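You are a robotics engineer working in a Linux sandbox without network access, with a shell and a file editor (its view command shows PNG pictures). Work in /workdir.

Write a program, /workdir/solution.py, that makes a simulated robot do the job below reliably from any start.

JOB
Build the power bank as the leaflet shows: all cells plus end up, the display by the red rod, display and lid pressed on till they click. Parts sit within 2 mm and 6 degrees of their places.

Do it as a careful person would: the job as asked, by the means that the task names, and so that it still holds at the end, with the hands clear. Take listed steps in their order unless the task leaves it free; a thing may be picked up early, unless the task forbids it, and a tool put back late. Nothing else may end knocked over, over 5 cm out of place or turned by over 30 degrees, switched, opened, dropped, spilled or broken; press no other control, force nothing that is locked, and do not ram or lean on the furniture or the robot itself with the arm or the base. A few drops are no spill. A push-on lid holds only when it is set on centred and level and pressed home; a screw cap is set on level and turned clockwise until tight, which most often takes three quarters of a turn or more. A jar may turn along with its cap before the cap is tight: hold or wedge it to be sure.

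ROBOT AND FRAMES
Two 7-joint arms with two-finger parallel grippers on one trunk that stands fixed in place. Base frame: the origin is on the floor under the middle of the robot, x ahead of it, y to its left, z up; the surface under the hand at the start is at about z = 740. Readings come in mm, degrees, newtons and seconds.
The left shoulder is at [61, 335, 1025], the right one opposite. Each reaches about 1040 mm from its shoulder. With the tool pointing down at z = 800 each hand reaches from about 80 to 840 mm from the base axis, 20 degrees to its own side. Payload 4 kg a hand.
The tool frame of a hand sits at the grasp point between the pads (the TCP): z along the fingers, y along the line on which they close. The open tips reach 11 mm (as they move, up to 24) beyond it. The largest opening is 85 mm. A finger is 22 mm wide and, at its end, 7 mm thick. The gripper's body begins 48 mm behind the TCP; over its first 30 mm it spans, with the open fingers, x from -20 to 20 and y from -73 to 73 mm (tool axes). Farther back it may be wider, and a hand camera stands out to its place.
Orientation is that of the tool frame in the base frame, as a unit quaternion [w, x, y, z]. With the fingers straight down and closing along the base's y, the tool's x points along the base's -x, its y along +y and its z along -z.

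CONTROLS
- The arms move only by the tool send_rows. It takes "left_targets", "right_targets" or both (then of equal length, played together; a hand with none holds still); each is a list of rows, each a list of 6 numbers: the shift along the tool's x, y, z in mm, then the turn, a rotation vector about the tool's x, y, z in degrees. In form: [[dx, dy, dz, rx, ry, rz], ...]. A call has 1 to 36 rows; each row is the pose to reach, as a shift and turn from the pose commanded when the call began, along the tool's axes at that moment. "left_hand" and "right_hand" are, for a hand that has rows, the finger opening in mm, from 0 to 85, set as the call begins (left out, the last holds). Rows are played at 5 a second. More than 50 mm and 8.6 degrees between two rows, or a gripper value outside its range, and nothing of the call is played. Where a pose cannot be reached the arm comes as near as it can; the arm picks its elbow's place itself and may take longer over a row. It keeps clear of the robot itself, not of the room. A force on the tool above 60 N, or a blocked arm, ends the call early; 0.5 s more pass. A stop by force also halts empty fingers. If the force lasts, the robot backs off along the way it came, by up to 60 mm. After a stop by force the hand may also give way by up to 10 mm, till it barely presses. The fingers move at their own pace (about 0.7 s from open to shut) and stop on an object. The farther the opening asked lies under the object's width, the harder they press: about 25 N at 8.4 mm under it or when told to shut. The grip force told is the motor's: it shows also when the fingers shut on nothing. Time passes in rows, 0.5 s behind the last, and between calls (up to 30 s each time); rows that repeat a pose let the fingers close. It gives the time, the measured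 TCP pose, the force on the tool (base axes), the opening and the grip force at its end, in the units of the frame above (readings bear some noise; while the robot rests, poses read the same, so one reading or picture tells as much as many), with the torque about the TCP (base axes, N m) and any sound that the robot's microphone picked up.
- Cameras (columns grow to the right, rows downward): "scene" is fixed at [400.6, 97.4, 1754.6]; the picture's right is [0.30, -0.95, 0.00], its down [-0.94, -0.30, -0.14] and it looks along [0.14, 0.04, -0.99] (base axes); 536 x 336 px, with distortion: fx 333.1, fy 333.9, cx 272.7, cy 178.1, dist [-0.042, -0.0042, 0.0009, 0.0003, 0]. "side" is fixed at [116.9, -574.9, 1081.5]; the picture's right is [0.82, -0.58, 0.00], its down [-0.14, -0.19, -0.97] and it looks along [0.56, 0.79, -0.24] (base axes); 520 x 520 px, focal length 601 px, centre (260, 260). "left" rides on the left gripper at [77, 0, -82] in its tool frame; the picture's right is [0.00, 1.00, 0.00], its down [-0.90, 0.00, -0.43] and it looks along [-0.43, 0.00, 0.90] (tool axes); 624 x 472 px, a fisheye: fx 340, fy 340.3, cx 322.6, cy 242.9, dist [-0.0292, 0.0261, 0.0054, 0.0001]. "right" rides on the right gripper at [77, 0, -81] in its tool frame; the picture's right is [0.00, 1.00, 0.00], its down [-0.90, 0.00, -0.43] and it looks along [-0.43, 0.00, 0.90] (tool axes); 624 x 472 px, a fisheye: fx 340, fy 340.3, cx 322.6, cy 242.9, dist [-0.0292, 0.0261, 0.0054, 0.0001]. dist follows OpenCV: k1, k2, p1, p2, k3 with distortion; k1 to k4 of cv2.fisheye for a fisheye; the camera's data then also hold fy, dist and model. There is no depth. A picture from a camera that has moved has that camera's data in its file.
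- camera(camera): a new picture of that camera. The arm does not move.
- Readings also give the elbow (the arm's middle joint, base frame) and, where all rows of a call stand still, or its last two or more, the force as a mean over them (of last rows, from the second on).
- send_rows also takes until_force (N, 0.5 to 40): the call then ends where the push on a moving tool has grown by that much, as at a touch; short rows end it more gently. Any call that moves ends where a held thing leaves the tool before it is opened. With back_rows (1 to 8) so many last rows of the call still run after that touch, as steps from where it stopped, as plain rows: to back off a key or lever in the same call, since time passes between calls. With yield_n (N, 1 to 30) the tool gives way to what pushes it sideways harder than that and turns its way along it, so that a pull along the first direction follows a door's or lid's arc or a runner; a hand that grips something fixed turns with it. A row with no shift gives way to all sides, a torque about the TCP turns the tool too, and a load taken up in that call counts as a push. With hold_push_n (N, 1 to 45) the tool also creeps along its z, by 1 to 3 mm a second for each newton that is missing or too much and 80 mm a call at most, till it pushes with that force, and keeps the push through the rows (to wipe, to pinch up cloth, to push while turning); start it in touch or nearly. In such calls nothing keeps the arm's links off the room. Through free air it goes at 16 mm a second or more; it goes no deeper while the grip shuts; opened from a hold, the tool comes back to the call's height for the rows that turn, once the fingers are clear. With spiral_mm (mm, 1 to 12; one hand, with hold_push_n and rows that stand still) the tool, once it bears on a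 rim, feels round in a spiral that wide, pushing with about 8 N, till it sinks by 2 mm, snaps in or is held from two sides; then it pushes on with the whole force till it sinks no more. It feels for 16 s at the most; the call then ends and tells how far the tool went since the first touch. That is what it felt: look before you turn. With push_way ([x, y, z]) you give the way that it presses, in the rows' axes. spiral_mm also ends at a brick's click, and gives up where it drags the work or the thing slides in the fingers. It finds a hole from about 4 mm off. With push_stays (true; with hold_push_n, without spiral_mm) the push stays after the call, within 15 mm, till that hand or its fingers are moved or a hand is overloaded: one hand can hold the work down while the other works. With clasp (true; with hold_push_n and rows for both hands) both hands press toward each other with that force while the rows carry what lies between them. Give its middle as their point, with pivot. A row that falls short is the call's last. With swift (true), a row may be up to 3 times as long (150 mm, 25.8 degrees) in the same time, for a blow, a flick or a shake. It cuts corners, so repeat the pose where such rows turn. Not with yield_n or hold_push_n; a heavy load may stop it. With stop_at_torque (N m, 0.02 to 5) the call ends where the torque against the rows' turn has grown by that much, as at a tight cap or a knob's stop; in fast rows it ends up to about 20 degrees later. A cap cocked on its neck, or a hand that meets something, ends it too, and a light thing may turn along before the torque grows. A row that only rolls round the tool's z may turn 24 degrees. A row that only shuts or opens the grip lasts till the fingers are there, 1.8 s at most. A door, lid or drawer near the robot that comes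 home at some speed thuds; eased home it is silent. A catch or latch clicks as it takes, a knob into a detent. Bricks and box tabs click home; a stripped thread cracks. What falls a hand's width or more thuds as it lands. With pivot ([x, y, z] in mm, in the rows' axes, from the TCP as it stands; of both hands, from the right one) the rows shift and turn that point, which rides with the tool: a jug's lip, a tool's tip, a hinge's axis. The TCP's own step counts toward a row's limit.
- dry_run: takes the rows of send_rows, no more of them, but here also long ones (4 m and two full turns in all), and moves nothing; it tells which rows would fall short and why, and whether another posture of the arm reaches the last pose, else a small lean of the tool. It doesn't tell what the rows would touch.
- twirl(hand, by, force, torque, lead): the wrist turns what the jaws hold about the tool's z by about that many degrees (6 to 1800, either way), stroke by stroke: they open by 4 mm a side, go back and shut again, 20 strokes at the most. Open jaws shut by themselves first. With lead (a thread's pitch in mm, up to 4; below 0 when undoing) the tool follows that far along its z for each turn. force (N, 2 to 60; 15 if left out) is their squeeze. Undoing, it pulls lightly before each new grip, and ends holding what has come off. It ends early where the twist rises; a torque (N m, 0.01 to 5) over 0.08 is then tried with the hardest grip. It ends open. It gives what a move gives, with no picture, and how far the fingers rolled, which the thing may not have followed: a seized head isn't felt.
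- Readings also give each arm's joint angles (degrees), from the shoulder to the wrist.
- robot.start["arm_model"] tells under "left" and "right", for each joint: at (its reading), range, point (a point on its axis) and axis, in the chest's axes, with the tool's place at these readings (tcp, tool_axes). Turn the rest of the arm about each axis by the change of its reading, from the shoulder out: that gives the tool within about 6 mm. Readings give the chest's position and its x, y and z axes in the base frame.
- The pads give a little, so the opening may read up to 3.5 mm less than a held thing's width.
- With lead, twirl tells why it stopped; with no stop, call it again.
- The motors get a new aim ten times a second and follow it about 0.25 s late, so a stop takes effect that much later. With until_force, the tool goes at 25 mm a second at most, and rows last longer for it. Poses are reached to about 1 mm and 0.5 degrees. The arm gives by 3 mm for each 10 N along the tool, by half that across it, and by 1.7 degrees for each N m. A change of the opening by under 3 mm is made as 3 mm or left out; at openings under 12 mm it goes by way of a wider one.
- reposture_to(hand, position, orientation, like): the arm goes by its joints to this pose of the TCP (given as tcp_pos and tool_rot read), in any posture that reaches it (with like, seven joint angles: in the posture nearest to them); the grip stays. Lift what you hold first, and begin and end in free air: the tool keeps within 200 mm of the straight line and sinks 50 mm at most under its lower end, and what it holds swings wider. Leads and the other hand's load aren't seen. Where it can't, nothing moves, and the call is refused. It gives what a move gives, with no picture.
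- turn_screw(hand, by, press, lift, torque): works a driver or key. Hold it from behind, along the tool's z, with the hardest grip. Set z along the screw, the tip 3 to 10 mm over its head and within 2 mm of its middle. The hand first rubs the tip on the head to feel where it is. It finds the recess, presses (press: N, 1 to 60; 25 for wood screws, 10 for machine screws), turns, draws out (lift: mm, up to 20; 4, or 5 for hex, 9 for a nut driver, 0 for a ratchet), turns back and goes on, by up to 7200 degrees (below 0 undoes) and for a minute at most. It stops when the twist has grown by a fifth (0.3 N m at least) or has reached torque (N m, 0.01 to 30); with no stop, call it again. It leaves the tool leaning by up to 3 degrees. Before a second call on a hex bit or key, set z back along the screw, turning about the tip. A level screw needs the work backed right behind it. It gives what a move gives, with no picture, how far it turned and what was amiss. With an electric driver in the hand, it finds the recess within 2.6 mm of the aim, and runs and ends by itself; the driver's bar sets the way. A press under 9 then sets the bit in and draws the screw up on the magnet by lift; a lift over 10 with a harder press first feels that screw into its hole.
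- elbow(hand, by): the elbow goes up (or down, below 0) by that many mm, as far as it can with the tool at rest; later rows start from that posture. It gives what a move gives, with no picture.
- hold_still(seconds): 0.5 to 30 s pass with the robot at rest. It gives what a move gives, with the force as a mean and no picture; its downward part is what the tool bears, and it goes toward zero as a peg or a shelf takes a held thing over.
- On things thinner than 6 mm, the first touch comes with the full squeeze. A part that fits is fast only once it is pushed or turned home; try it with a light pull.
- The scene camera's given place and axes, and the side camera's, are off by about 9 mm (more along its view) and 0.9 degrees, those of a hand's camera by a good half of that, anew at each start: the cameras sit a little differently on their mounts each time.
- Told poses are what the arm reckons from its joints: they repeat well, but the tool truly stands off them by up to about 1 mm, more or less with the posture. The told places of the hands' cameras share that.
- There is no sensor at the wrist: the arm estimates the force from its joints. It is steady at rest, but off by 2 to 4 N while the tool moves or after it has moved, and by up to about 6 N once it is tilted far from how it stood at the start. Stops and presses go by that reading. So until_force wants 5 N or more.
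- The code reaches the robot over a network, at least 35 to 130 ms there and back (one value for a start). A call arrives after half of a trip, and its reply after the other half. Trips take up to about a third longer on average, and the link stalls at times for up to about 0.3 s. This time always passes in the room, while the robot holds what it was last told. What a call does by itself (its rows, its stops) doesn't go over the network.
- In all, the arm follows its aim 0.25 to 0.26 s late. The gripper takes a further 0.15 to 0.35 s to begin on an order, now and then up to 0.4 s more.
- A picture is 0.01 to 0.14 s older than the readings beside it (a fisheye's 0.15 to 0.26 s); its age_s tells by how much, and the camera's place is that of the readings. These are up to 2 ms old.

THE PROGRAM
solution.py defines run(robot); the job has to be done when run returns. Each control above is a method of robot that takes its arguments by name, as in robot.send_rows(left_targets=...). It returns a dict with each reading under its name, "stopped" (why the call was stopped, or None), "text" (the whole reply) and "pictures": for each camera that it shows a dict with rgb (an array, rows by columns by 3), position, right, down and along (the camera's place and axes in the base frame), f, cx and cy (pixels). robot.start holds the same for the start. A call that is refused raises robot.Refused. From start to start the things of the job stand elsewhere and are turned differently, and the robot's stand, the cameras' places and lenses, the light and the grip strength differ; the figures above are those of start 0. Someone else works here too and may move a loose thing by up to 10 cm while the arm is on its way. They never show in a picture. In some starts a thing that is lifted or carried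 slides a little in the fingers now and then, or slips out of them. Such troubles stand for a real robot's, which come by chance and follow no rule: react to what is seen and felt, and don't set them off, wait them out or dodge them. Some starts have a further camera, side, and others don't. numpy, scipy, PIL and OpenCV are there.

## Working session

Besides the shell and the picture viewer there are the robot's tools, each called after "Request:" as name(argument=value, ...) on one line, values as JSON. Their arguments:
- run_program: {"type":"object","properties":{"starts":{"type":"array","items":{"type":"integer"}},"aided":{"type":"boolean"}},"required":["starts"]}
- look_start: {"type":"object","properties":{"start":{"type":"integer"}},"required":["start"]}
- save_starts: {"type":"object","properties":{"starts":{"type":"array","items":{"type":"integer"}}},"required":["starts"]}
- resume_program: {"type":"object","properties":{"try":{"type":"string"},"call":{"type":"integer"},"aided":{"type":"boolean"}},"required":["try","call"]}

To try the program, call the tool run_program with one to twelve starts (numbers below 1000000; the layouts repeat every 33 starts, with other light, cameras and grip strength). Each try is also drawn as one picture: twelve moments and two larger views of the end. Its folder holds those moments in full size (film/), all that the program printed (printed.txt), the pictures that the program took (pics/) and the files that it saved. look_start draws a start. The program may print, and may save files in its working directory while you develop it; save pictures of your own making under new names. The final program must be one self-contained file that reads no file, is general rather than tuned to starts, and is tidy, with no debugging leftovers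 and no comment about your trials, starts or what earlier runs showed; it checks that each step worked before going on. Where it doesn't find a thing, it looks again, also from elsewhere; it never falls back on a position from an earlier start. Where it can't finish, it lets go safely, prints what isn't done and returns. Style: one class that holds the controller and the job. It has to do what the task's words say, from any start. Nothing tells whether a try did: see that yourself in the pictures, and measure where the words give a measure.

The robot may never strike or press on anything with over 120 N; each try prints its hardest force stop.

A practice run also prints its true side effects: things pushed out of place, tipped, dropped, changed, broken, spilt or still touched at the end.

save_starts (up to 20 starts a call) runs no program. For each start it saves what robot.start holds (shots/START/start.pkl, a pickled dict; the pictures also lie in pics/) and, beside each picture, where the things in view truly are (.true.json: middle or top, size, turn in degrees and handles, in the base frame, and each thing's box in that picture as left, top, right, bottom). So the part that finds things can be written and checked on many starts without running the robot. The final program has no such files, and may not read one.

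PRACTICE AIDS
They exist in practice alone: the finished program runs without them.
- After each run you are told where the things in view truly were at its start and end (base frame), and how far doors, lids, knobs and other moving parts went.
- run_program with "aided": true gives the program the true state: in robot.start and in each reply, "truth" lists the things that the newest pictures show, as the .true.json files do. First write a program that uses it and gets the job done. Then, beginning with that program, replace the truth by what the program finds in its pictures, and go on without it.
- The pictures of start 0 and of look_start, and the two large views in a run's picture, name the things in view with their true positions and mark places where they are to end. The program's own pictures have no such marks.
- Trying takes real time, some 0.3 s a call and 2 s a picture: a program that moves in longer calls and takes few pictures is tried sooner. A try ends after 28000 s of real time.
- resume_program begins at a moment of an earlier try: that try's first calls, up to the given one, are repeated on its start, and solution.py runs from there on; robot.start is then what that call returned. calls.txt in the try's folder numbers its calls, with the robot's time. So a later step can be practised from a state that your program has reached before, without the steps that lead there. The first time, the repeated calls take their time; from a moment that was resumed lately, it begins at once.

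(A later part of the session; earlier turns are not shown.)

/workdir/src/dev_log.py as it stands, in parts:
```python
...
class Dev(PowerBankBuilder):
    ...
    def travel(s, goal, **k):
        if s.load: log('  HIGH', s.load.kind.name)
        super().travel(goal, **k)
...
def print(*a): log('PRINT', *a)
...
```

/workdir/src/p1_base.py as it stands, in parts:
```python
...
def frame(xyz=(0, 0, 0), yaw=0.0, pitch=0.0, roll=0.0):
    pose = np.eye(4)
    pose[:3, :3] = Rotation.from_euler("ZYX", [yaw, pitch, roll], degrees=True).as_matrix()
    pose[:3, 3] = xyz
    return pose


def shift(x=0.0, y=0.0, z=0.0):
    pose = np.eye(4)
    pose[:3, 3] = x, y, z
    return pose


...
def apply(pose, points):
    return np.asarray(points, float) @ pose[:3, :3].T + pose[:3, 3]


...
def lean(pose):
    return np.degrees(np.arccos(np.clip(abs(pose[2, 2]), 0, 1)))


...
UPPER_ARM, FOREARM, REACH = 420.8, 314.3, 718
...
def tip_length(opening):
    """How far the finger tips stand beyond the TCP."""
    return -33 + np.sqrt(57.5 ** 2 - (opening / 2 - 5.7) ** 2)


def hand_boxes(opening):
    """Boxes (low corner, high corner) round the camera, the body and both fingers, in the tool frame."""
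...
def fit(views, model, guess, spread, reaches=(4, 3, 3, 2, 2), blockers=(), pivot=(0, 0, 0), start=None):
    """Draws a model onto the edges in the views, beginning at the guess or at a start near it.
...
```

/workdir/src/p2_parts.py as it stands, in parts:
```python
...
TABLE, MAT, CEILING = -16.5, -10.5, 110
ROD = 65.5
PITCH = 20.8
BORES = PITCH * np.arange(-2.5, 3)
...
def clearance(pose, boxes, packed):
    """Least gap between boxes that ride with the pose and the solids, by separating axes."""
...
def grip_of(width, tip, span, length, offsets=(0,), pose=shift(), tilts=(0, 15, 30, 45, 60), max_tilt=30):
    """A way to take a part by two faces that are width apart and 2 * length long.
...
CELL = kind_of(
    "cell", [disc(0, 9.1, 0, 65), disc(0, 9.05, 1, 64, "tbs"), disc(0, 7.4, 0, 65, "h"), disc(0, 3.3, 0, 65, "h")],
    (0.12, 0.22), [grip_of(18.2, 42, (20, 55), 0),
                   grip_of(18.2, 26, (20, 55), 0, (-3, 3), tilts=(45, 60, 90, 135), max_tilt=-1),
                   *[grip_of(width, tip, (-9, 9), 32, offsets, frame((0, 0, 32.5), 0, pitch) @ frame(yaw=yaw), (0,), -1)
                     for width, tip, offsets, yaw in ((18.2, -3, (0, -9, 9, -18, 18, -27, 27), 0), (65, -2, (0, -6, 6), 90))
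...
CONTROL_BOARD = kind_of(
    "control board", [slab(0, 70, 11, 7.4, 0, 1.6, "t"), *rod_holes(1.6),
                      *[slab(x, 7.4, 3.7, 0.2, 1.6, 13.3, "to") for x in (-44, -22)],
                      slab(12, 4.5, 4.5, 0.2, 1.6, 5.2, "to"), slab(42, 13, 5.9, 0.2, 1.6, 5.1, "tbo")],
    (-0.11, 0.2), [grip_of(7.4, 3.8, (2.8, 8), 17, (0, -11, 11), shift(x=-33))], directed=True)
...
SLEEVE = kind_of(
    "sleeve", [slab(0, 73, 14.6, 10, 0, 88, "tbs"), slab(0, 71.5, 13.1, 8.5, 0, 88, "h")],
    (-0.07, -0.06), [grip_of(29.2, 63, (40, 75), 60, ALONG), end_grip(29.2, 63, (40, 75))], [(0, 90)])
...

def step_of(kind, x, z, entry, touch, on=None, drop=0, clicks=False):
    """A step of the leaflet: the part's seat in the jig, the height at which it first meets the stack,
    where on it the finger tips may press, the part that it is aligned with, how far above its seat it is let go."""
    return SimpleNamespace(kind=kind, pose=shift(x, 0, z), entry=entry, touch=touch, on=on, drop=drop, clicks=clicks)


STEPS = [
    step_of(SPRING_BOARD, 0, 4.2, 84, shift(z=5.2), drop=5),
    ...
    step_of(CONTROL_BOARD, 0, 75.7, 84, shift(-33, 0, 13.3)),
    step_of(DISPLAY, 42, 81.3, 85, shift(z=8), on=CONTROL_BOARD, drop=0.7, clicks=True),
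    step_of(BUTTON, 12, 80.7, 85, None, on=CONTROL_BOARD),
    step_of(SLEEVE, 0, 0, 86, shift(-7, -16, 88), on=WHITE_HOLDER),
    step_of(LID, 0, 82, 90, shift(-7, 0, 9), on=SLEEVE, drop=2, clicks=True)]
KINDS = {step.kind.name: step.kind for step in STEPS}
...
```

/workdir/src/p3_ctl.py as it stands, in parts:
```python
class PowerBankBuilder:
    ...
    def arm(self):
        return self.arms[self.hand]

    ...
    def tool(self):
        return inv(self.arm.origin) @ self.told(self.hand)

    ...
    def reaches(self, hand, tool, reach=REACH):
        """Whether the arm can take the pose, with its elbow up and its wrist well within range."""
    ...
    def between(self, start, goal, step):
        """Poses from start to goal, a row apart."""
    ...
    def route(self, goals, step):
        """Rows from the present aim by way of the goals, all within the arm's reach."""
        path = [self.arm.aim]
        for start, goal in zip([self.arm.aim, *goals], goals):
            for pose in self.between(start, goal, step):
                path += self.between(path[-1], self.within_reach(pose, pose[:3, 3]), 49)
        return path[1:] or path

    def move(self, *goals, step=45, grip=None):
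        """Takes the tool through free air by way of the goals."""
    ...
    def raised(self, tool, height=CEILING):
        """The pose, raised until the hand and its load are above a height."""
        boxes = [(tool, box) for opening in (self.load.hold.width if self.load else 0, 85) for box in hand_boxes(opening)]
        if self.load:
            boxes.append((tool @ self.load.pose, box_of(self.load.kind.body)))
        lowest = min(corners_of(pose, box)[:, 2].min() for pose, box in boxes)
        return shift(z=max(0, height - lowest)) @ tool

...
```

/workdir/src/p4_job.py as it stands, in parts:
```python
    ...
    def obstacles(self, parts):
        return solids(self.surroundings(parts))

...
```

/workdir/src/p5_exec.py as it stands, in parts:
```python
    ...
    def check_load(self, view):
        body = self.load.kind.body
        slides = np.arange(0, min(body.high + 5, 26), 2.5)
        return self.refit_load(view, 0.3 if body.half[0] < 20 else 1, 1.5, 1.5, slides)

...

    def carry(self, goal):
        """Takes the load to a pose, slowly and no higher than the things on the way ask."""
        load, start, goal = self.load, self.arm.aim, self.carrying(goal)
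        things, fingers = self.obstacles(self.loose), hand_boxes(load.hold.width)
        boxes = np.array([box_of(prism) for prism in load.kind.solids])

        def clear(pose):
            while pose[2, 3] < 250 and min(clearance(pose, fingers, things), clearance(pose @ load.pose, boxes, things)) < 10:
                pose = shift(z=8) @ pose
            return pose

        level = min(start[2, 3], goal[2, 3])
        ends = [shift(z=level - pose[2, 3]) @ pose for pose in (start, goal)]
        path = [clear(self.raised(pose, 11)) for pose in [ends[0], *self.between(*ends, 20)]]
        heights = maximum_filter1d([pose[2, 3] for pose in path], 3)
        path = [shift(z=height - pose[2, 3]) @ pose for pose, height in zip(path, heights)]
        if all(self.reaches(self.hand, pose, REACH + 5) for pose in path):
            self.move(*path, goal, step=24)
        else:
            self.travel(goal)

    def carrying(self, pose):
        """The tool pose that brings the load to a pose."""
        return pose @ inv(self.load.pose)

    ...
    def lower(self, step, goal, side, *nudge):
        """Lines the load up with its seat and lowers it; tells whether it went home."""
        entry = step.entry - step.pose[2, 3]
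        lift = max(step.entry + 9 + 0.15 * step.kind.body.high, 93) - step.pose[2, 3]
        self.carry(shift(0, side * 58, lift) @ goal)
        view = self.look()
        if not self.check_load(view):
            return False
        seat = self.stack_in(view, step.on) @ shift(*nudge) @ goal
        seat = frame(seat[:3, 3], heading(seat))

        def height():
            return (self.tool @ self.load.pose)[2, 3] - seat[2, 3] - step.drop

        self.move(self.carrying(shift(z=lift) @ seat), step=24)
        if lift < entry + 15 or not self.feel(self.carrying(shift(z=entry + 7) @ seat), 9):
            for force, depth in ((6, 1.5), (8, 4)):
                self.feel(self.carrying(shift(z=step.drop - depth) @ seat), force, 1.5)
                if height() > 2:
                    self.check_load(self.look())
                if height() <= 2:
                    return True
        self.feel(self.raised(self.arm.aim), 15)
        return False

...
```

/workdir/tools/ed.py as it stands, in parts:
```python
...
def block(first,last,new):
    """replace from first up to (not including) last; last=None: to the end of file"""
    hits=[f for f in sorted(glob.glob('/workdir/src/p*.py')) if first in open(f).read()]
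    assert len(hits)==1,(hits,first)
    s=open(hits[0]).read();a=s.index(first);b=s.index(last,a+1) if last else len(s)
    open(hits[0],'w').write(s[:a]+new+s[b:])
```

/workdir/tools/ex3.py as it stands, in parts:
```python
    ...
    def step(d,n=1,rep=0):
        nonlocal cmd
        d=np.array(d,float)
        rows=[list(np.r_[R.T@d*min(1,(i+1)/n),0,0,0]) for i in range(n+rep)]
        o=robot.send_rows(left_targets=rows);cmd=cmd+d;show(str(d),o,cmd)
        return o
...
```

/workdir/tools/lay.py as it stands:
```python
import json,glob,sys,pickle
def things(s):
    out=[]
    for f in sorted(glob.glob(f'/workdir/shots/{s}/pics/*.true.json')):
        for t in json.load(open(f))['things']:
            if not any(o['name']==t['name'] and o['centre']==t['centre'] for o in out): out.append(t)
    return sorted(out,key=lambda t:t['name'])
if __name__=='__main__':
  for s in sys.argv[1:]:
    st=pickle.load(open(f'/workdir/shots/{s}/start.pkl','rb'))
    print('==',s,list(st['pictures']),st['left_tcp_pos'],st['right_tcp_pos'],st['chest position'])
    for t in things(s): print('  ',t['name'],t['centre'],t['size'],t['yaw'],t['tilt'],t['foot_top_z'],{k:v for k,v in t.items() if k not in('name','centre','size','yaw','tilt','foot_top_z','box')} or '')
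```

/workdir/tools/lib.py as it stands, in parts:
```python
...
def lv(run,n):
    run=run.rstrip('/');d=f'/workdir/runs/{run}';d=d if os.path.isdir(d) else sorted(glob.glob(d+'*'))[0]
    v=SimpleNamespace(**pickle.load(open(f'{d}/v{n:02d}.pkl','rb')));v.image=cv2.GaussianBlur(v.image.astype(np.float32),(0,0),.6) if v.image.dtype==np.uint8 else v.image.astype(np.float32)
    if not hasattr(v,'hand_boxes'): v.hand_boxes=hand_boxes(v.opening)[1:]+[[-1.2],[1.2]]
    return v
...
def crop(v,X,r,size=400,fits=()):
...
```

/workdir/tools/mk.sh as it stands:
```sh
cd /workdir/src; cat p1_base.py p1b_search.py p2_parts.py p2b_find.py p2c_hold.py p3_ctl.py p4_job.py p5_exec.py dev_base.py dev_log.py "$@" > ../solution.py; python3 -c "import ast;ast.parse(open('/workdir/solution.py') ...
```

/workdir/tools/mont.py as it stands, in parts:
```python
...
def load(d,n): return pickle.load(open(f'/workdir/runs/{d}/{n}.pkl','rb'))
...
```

```bash
cd /workdir/tools && cat > /tmp/v.py <<'E'
import sys;sys.path.insert(0,'/workdir/tools')
from lib import *
ims=[]
for run,n in (('038_start347',48),('038_start344',68),('038_start344',72)):
    v=lv(run,n);P=v.load[1];piv=apply(inv(P),(0,0,tip_length(18.2)-3));R=[]
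    for pitch in range(-20,21,5):
        for slide in np.arange(0,26,2.5):
            g=shift(z=-slide)@v.tool@shift(z=tip_length(18.2)-3)@frame(pitch=pitch)@shift(z=3-tip_length(18.2))@P
            f=fit([v],CELL.model,g,(.5,.3,1.5,.5,2,.5),pivot=piv);R.append((f.score,pitch,slide,f))
    R.sort(key=lambda r:-r[0])
    for r in R[:5]: print(run,n,'%.2f'%r[0],r[1:3],apply(r[3].pose,(0,0,32.5)),round(lean(r[3].pose),1))
    ims.append(crop(v,apply(R[0][3].pose,(0,0,32)),110,400,[R[0][3]]))
cv2.imwrite('/tmp/a.png',np.hstack(ims)[...,::-1])
E
python3 /tmp/v.py
```

```text
038_start347 48 0.33 (-15, np.float64(10.0)) [-27.28 -57.5  115.83] 16.1
038_start347 48 0.32 (-15, np.float64(7.5)) [-27.3  -57.53 117.65] 16.2
038_start347 48 0.32 (-20, np.float64(7.5)) [-26.22 -57.85 117.96] 21.0
038_start347 48 0.31 (-20, np.float64(10.0)) [-26.69 -57.7  117.32] 19.4
038_start347 48 0.30 (5, np.float64(15.0)) [-32.67 -58.21 110.53] 6.6
038_start344 68 0.35 (0, np.float64(17.5)) [ 52.19 -58.05 109.92] 1.2
038_start344 68 0.34 (0, np.float64(15.0)) [ 51.97 -58.09 110.53] 1.0
038_start344 68 0.34 (-20, np.float64(7.5)) [ 56.33 -57.86 119.91] 20.9
038_start344 68 0.33 (5, np.float64(17.5)) [ 51.63 -58.07 109.25] 3.7
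038_start344 68 0.33 (-20, np.float64(10.0)) [ 56.01 -57.95 117.12] 18.8
038_start344 72 0.42 (0, np.float64(2.5)) [52.48  0.3  55.22] 0.5
038_start344 72 0.41 (0, np.float64(0.0)) [52.29  0.29 55.56] 0.5
038_start344 72 0.40 (-15, np.float64(0.0)) [59.52  0.15 56.13] 15.3
038_start344 72 0.38 (-15, np.float64(2.5)) [59.26  0.25 56.07] 15.0
038_start344 72 0.37 (-10, np.float64(0.0)) [56.55  0.06 55.6 ] 9.1
```

View /tmp/a.png

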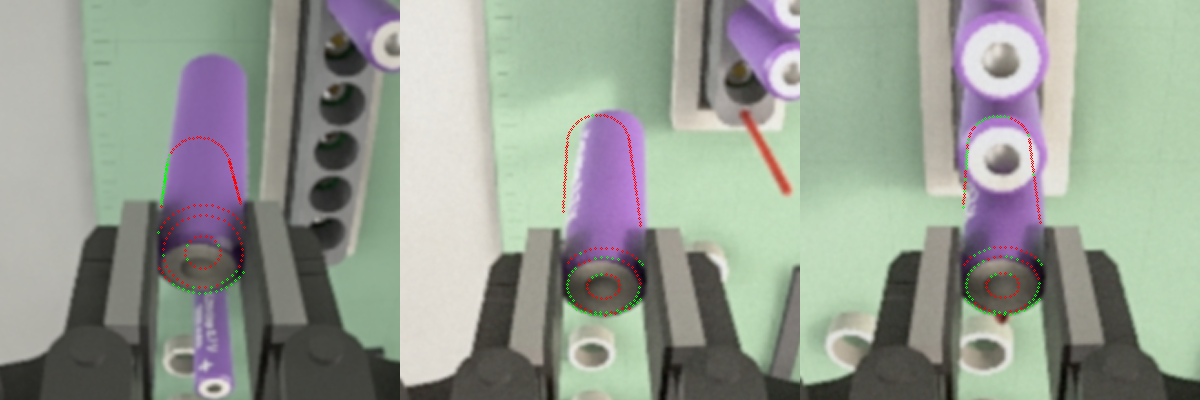

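```bash
cd /workdir && for p in "038_start344 sleeve" "038_start346 lid"; do set -- $p; n=$(grep -n "LOWER $2.*False" runs/$1/log.txt | head -1 | cut -d: -f1); sed -n "$((n-62)),$((n+28))p" runs/$1/log.txt | grep -E "HAND|fit (jig|white|sleeve.*sc 0.[6-9])|mv|view|T $2|LOWER" | cut -c1-175 | tail -27; echo; done
```

```text
  mv l call 458 t 796 [  -0.07    0.72  109.62 -179.95] e [  0.49   0.52 -26.07] 8 STOP  F [0.1, -1.0, -1.5] o 28.9  load [ 0.14  0.85 22.05 -0.09 -0.09  0.01]
  view 100 t 797
    fit sleeve sc 0.76 n 472 pose [ 0.05  0.92 21.95  0.04  0.03  0.06] d [-0.01  0.01  0.    0.01  0.01 -0.01]
    fit sleeve sc 0.75 n 472 pose [ 0.05  0.93 21.87  0.05  0.04  0.07] d [-0.02  0.02  2.42  0.01  0.01 -0.01]
    fit sleeve sc 0.75 n 472 pose [ 0.04  0.93 21.78  0.05  0.04  0.07] d [-0.02  0.03  4.83  0.02  0.01 -0.01]
  HAND sleeve [-0.01  0.01  0.    0.01  0.01 -0.01] 
  mv l call 461 t 801 [  -0.27    0.42  197.82 -179.95] e [ 0.2  -0.3  -0.14] 15   F [1.3, 1.7, -3.7] o 28.9  load [ -0.32   0.8  110.25  -0.11   0.08   0.18]
  LOWER sleeve (np.float64(1.0), 0, 0) False
  view 101 t 804
      T sleeve [ -0.55 -57.78 153.42] 0.0 0
    fit sleeve sc 0.64 n 459 pose [ -0.48 -58.02 108.72  -0.06   0.28   0.  ] d [-0.17 -0.14  0.67 -0.12  0.13 -0.13]
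    fit sleeve sc 0.65 n 466 pose [ -0.28 -57.83 108.23   0.01   0.01   0.16] d [ 0.03  0.06  2.68  0.03 -0.14 -0.05]
    fit sleeve sc 0.64 n 470 pose [ -0.3  -57.83 108.07   0.03   0.02   0.16] d [ 0.    0.06  5.02  0.04 -0.13 -0.03]
  HAND sleeve [ 0.04  0.05  0.18  0.03 -0.14 -0.05] 
    fit jig sc 0.89 n 94 pose [ 0.14 -0.1  -0.02  0.14 -0.01 -0.01] d [ 0.14 -0.1  -0.02 -0.01 -0.01  0.14]
    fit white holder sc 0.53 n 239 pose [ 0.42  0.15 63.87  0.17 -0.04  0.02] d [ 0.29  0.25 -0.11  0.03 -0.03  0.04]
  mv l call 466 t 807 [   0.34   -0.18  180.12 -179.39] e [ 0.24 -0.24  0.13] 9   F [1.2, 0.5, -1.7] o 28.9  load [ 0.32  0.25 92.73  0.41 -0.07  0.21]
  mv l call 467 t 815 [   0.24   -0.18   86.12 -179.47] e [ 0.34 -0.24 -0.37] 6   F [-0.4, 2.5, 0.1] o 28.9  load [ 0.35  0.13 -1.27  0.33 -0.15  0.13]
  LOWER sleeve (np.float64(-1.0), 0, 0) True
  mv l call 468 t 816 [   0.34   -0.18   86.12 -179.47] e [ 0.24 -0.24 -0.37]    F [-0.6, 2.2, 0.2] o 39.1  load None
  mv l call 470 t 818 [   0.74   -0.47  135.52 -179.47] e [-0.06 -0.45  0.38]    F [0.1, 0.0, -3.2] o 39.1  load None
  mv l call 471 t 820 [   0.64   -0.37  135.82 -179.47] e [ 0.05 -0.25  0.  ]    F [0.1, 0.1, -3.2] o 85.3  load None
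  view 102 t 821
      T sleeve [ 0.23  0.22 44.42] 0.0 0
    fit jig sc 0.70 n 298 pose [ 0.32  0.01  0.07  0.06 -0.01  0.  ] d [ 0.32  0.01  0.07  0.   -0.01  0.06]
    fit sleeve sc 0.64 n 562 pose [ 0.23  0.32 -1.44  0.41  0.15 -0.  ] d [-0.08  0.32 -1.51 -0.01  0.16  0.34]
    fit sleeve sc 0.60 n 568 pose [ 0.18  0.34 -0.36  0.43  0.13  0.1 ] d [-0.13  0.33 -3.42  0.09  0.13  0.37]

  view 137 t 1167
      T lid [  0.68 -57.87 105.72] 0.0 0
  HAND lid [ 0.09 -0.   -0.15  0.01 -0.07  0.  ] 
    fit jig sc 0.64 n 232 pose [ 0.02 -0.78  0.01 -0.11  0.    0.  ] d [ 0.02 -0.78  0.01  0.    0.   -0.11]
  mv l call 638 t 1172 [  0.2   -0.67 115.92 179.75] e [ 0.35  0.09 -5.69] 6 STOP  F [1.2, 0.2, 2.2] o 28.8  load [-0.08 -0.61 87.81 -0.13 -0.06  0.14]
  view 138 t 1173
      T lid [ 0.6  -0.87 92.72] 0.0 0
  HAND lid [-0.01 -0.03 -0.02 -0.03 -0.05  0.03] 
  mv l call 641 t 1175 [  0.7   -0.37 115.32 179.75] e [-0.1   0.38 -7.58] 8 STOP  F [1.9, -0.3, 0.2] o 28.8  load [ 0.28 -0.37 87.19 -0.1   0.13  0.03]
  view 139 t 1176
  HAND lid [ 0.03 -0.04 -0.03 -0.02 -0.27 -0.08] 
  mv l call 644 t 1178 [  0.9   -0.47 134.22 179.75] e [-0.2  -0.1  -0.33] 15   F [1.8, -0.2, -1.0] o 28.8  load [  0.6   -0.51 106.06  -0.18  -0.3    0.01]
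  LOWER lid (np.float64(-1.0), 0, 0) False
  view 140 t 1180
      T lid [  0.52  57.13 105.72] 0.0 0
  HAND lid [-0.02  0.01  0.13 -0.01  0.12  0.01] 
    fit jig sc 0.97 n 50 pose [ 0.21 -0.09 -0.05  0.06 -0.    0.  ] d [ 0.21 -0.09 -0.05  0.   -0.    0.06]
    fit sleeve sc 0.85 n 435 pose [ 0.59 -0.38 -0.97 -0.36 -0.1  -0.02] d [ 0.38 -0.29 -0.92 -0.02 -0.1  -0.42]
  mv l call 649 t 1186 [  0.8    0.03 111.12 179.75] e [ 0.08  0.36 -1.57] 6   F [1.7, -0.2, 4.2] o 28.8  load [ 0.39 -0.   83.1  -0.17 -0.02  0.  ]
  LOWER lid (np.float64(1.0), 0, 0) True
  mv l call 650 t 1186 [  0.8    0.13 112.02 179.75] e [-0.   0.1  0.3]    F [0.7, -0.3, 0.5] o 28.8  load [ 0.31  0.02 84.   -0.17  0.14 -0.16]
  mv l call 651 t 1188 [  0.8    0.13 112.12 179.75] e [-0.    0.07  0.12]    F [0.7, -0.3, 0.6] o 39.2  load None
  mv l call 653 t 1190 [  0.1    0.53 162.42 179.75] e [ 0.68  0.52 -0.2 ]    F [2.2, -0.9, 0.5] o 39.2  load None
  mv l call 655 t 1197 [ -6.5    0.22 134.02   0.4 ] e [ 0.5  -0.22  0.19]    F [1.7, -0.6, 0.6] o 0.0  load None
  mv l call 656 t 1198 [ -6.6    0.32 120.42   0.4 ] e [ 0.4  -0.32 -0.21] 9   F [1.7, -0.3, 0.1] o 0.0  load None
  mv l call 657 t 1203 [ -6.8    0.62 115.62   0.24] e [  0.2   -0.62 -28.41] 22 STOP  F [2.0, -0.9, 2.7] o 0.0 snap load None
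  FELT lid True
```

```bash
cd /workdir && cat > /tmp/e6.py <<'E'
import sys; sys.path.insert(0,'/workdir/tools'); from ed import *
block('''    def carry(self, goal):''','''    def carrying(self, pose):''','''    def carry(self, goal):
        """Takes the load to a pose, slowly and no higher than the things on the way ask, with room for it to sag."""
        load, start, goal = self.load, self.arm.aim, self.carrying(goal)
        things = self.obstacles(self.loose)
        riders = (shift(), hand_boxes(load.hold.width)), (load.pose, np.array(list(map(box_of, load.kind.solids))))
        level = min(start[2, 3], goal[2, 3]) - SAG
        ends = [shift(z=level - pose[2, 3]) @ pose for pose in (start, goal)]
        path, heights = [ends[0], *self.between(*ends, 20)], []
        for pose in path:
            pose = self.raised(pose, 0)
            while pose[2, 3] < 200 and any(clearance(pose @ rider, boxes, things) < 9 for rider, boxes in riders):
                pose = shift(z=6) @ pose
            heights.append(pose[2, 3] + SAG)
        path = [shift(z=height - level) @ pose for pose, height in zip(path, maximum_filter1d(heights, 3))]
        if all(self.reaches(self.hand, pose, REACH + 5) for pose in self.route(path, 24)):
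            self.move(*path, goal, step=24)
        else:
            self.travel(goal)

''')
rep('''ROD = 65.5
''','''SAG = 18
ROD = 65.5
''')
rep('''grip_of(18.2, 42, (20, 55), 0),''','''grip_of(18.2, 35, (20, 55), 0),''')
rep('''min(body.high + 5, 26)''','''min(body.high + 5, 29)''')
rep('''        self.carry(shift(0, side * 58, lift) @ goal)''','''        self.carry(shift(0, side * step.aside, lift) @ goal)''')
block('''def step_of(''','''STEPS = [''','''def step_of(kind, x, z, entry, touch, on=None, aside=55, drop=0, clicks=False):
    """A step of the leaflet: the part's seat in the jig, the height at which it first meets the stack,
    where on it the finger tips may press, the part that it is aligned with, how far beside the stack
    it is checked and how far above its seat it is let go."""
    return SimpleNamespace(kind=kind, pose=shift(x, 0, z), entry=entry, touch=touch, on=on, aside=aside,
                           drop=drop, clicks=clicks)


''')
rep('''on=CONTROL_BOARD, drop=0.7''','''on=CONTROL_BOARD, aside=44, drop=0.7''')
rep('''None, on=CONTROL_BOARD)''','''None, on=CONTROL_BOARD, aside=44)''')
rep('''on=SLEEVE, drop=2''','''on=SLEEVE, aside=44, drop=2''')
E
python3 /tmp/e6.py && bash tools/mk.sh && cd tools && export OMP_NUM_THREADS=1 OPENBLAS_NUM_THREADS=1 && (python3 pl.py $(seq 0 16) > /tmp/p1.txt 2>&1 & python3 pl.py $(seq 17 32) > /tmp/p2.txt 2>&1; wait; cat /tmp/p1.txt /tmp/p2.txt | grep -v settle | cut -c1-170)
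```

```text
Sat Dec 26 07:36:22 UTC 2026
0 r l | l l l l l l | l l *r't-15>l l l l 1s
1 r sleeve*l>l | l l l l l *l''>*lt-45>l | l l *rt-15>l l l l 26s
2 r l | l l l l l *l''>*lt-45>l | l l r r *lr-4>l l 10s
3 r lo-36 | l l l l l l | l l r r l l 0s
4 l lt-15o18 | l l l l l *l''>*lt-60>l | l l rt-15 l l l 6s
5 rt-15o18 sleeve*l>l | l l l l l lt-15 | l lt-15o11 *r't-15>l l l l 10s
6 r l | l l l l l l | l l r lt-15 l l 0s
7 rt-15 l | l l l l l lt-15 | l lt-15 *rt-15>l rt-15 l l 1s
8 r l | l l l l l r | l rt-30 r ro-6 *l(50, 0, 0)>l l 1s
9 rt-15o18 l | l l l l l l | lt-15o18 lt-15 *r't-15>l l l l 1s
10 r l | l l l l l l | l *lt-45>l *rt-15>l r l l 2s
11 r l | l l l l l l | l lt-15 r rt-15 l l 0s
12 rt-15o18 lt-15o18 | l l l l l l | l *lo-11r-8>l *r't-15>l l *lr-4>l l 2s
13 r lo-36 | l l l r r r | l *rt-15r14>l rt-15 r lt-15 l 1s
14 r l | l l l l l r | l lt-30 r rt-15 l l 0s
15 r l | l l l l r r | l l ro8 r lt-15 l 1s
16 r l | l l l l l r | l l r r l l 0s
17 r' lo-18 | l l l l l r | l l *rt-15>l r l l 1s
18 l l | l l l l l l | l rt-30 *rt-15>l l lt-15 l 1s
19 r l | l l l l l l | l l *rt-15>l l l l 1s
20 r l | l l l l l l | l l r r l l 0s
21 r l | l l l l l l | l l r l l l 0s
22 r lt-15 | l l l r r r | l lt-30 *r't-15>l lt-15 lt-15 l 2s
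23 r l | l l l l r r | l l ro8 lt-15 l l 1s
24 rt-15 *lt-15o36>l | l l l l lt-15 lt-15 | l lt-15 *rt-15>l lt-15 l l 3s
25 r l | l l l l l l | l l *rt-15>l r l l 0s
26 rt-15o18 l | l l l l l l | l rt-30 *rt-15>l l *lr-8>l l 1s
27 rt-15 l | l l l l l l | l l rt-15 l l l 0s
28 rt-15o18 l | l l l l l l | l lt-30 *rt-15>l rt-15 l l 1s
29 rt-15o18 l | l l l l l *l''>*lt-45>l | l rt-30o11 *r>l lt-15 lt-15 l 16s
30 r lo36 | l l l l l l | l *rt-15>l r l l l 1s
31 rt-15o18 l | l l l l l l | l l *r't-15>l l *lt-15r-4>l l 1s
32 l l | l l l l l *l''>*lt-45>l | lt-15o18 l rt-15 *r''o6r4>*r't45o-2.5>l l l 19s
```

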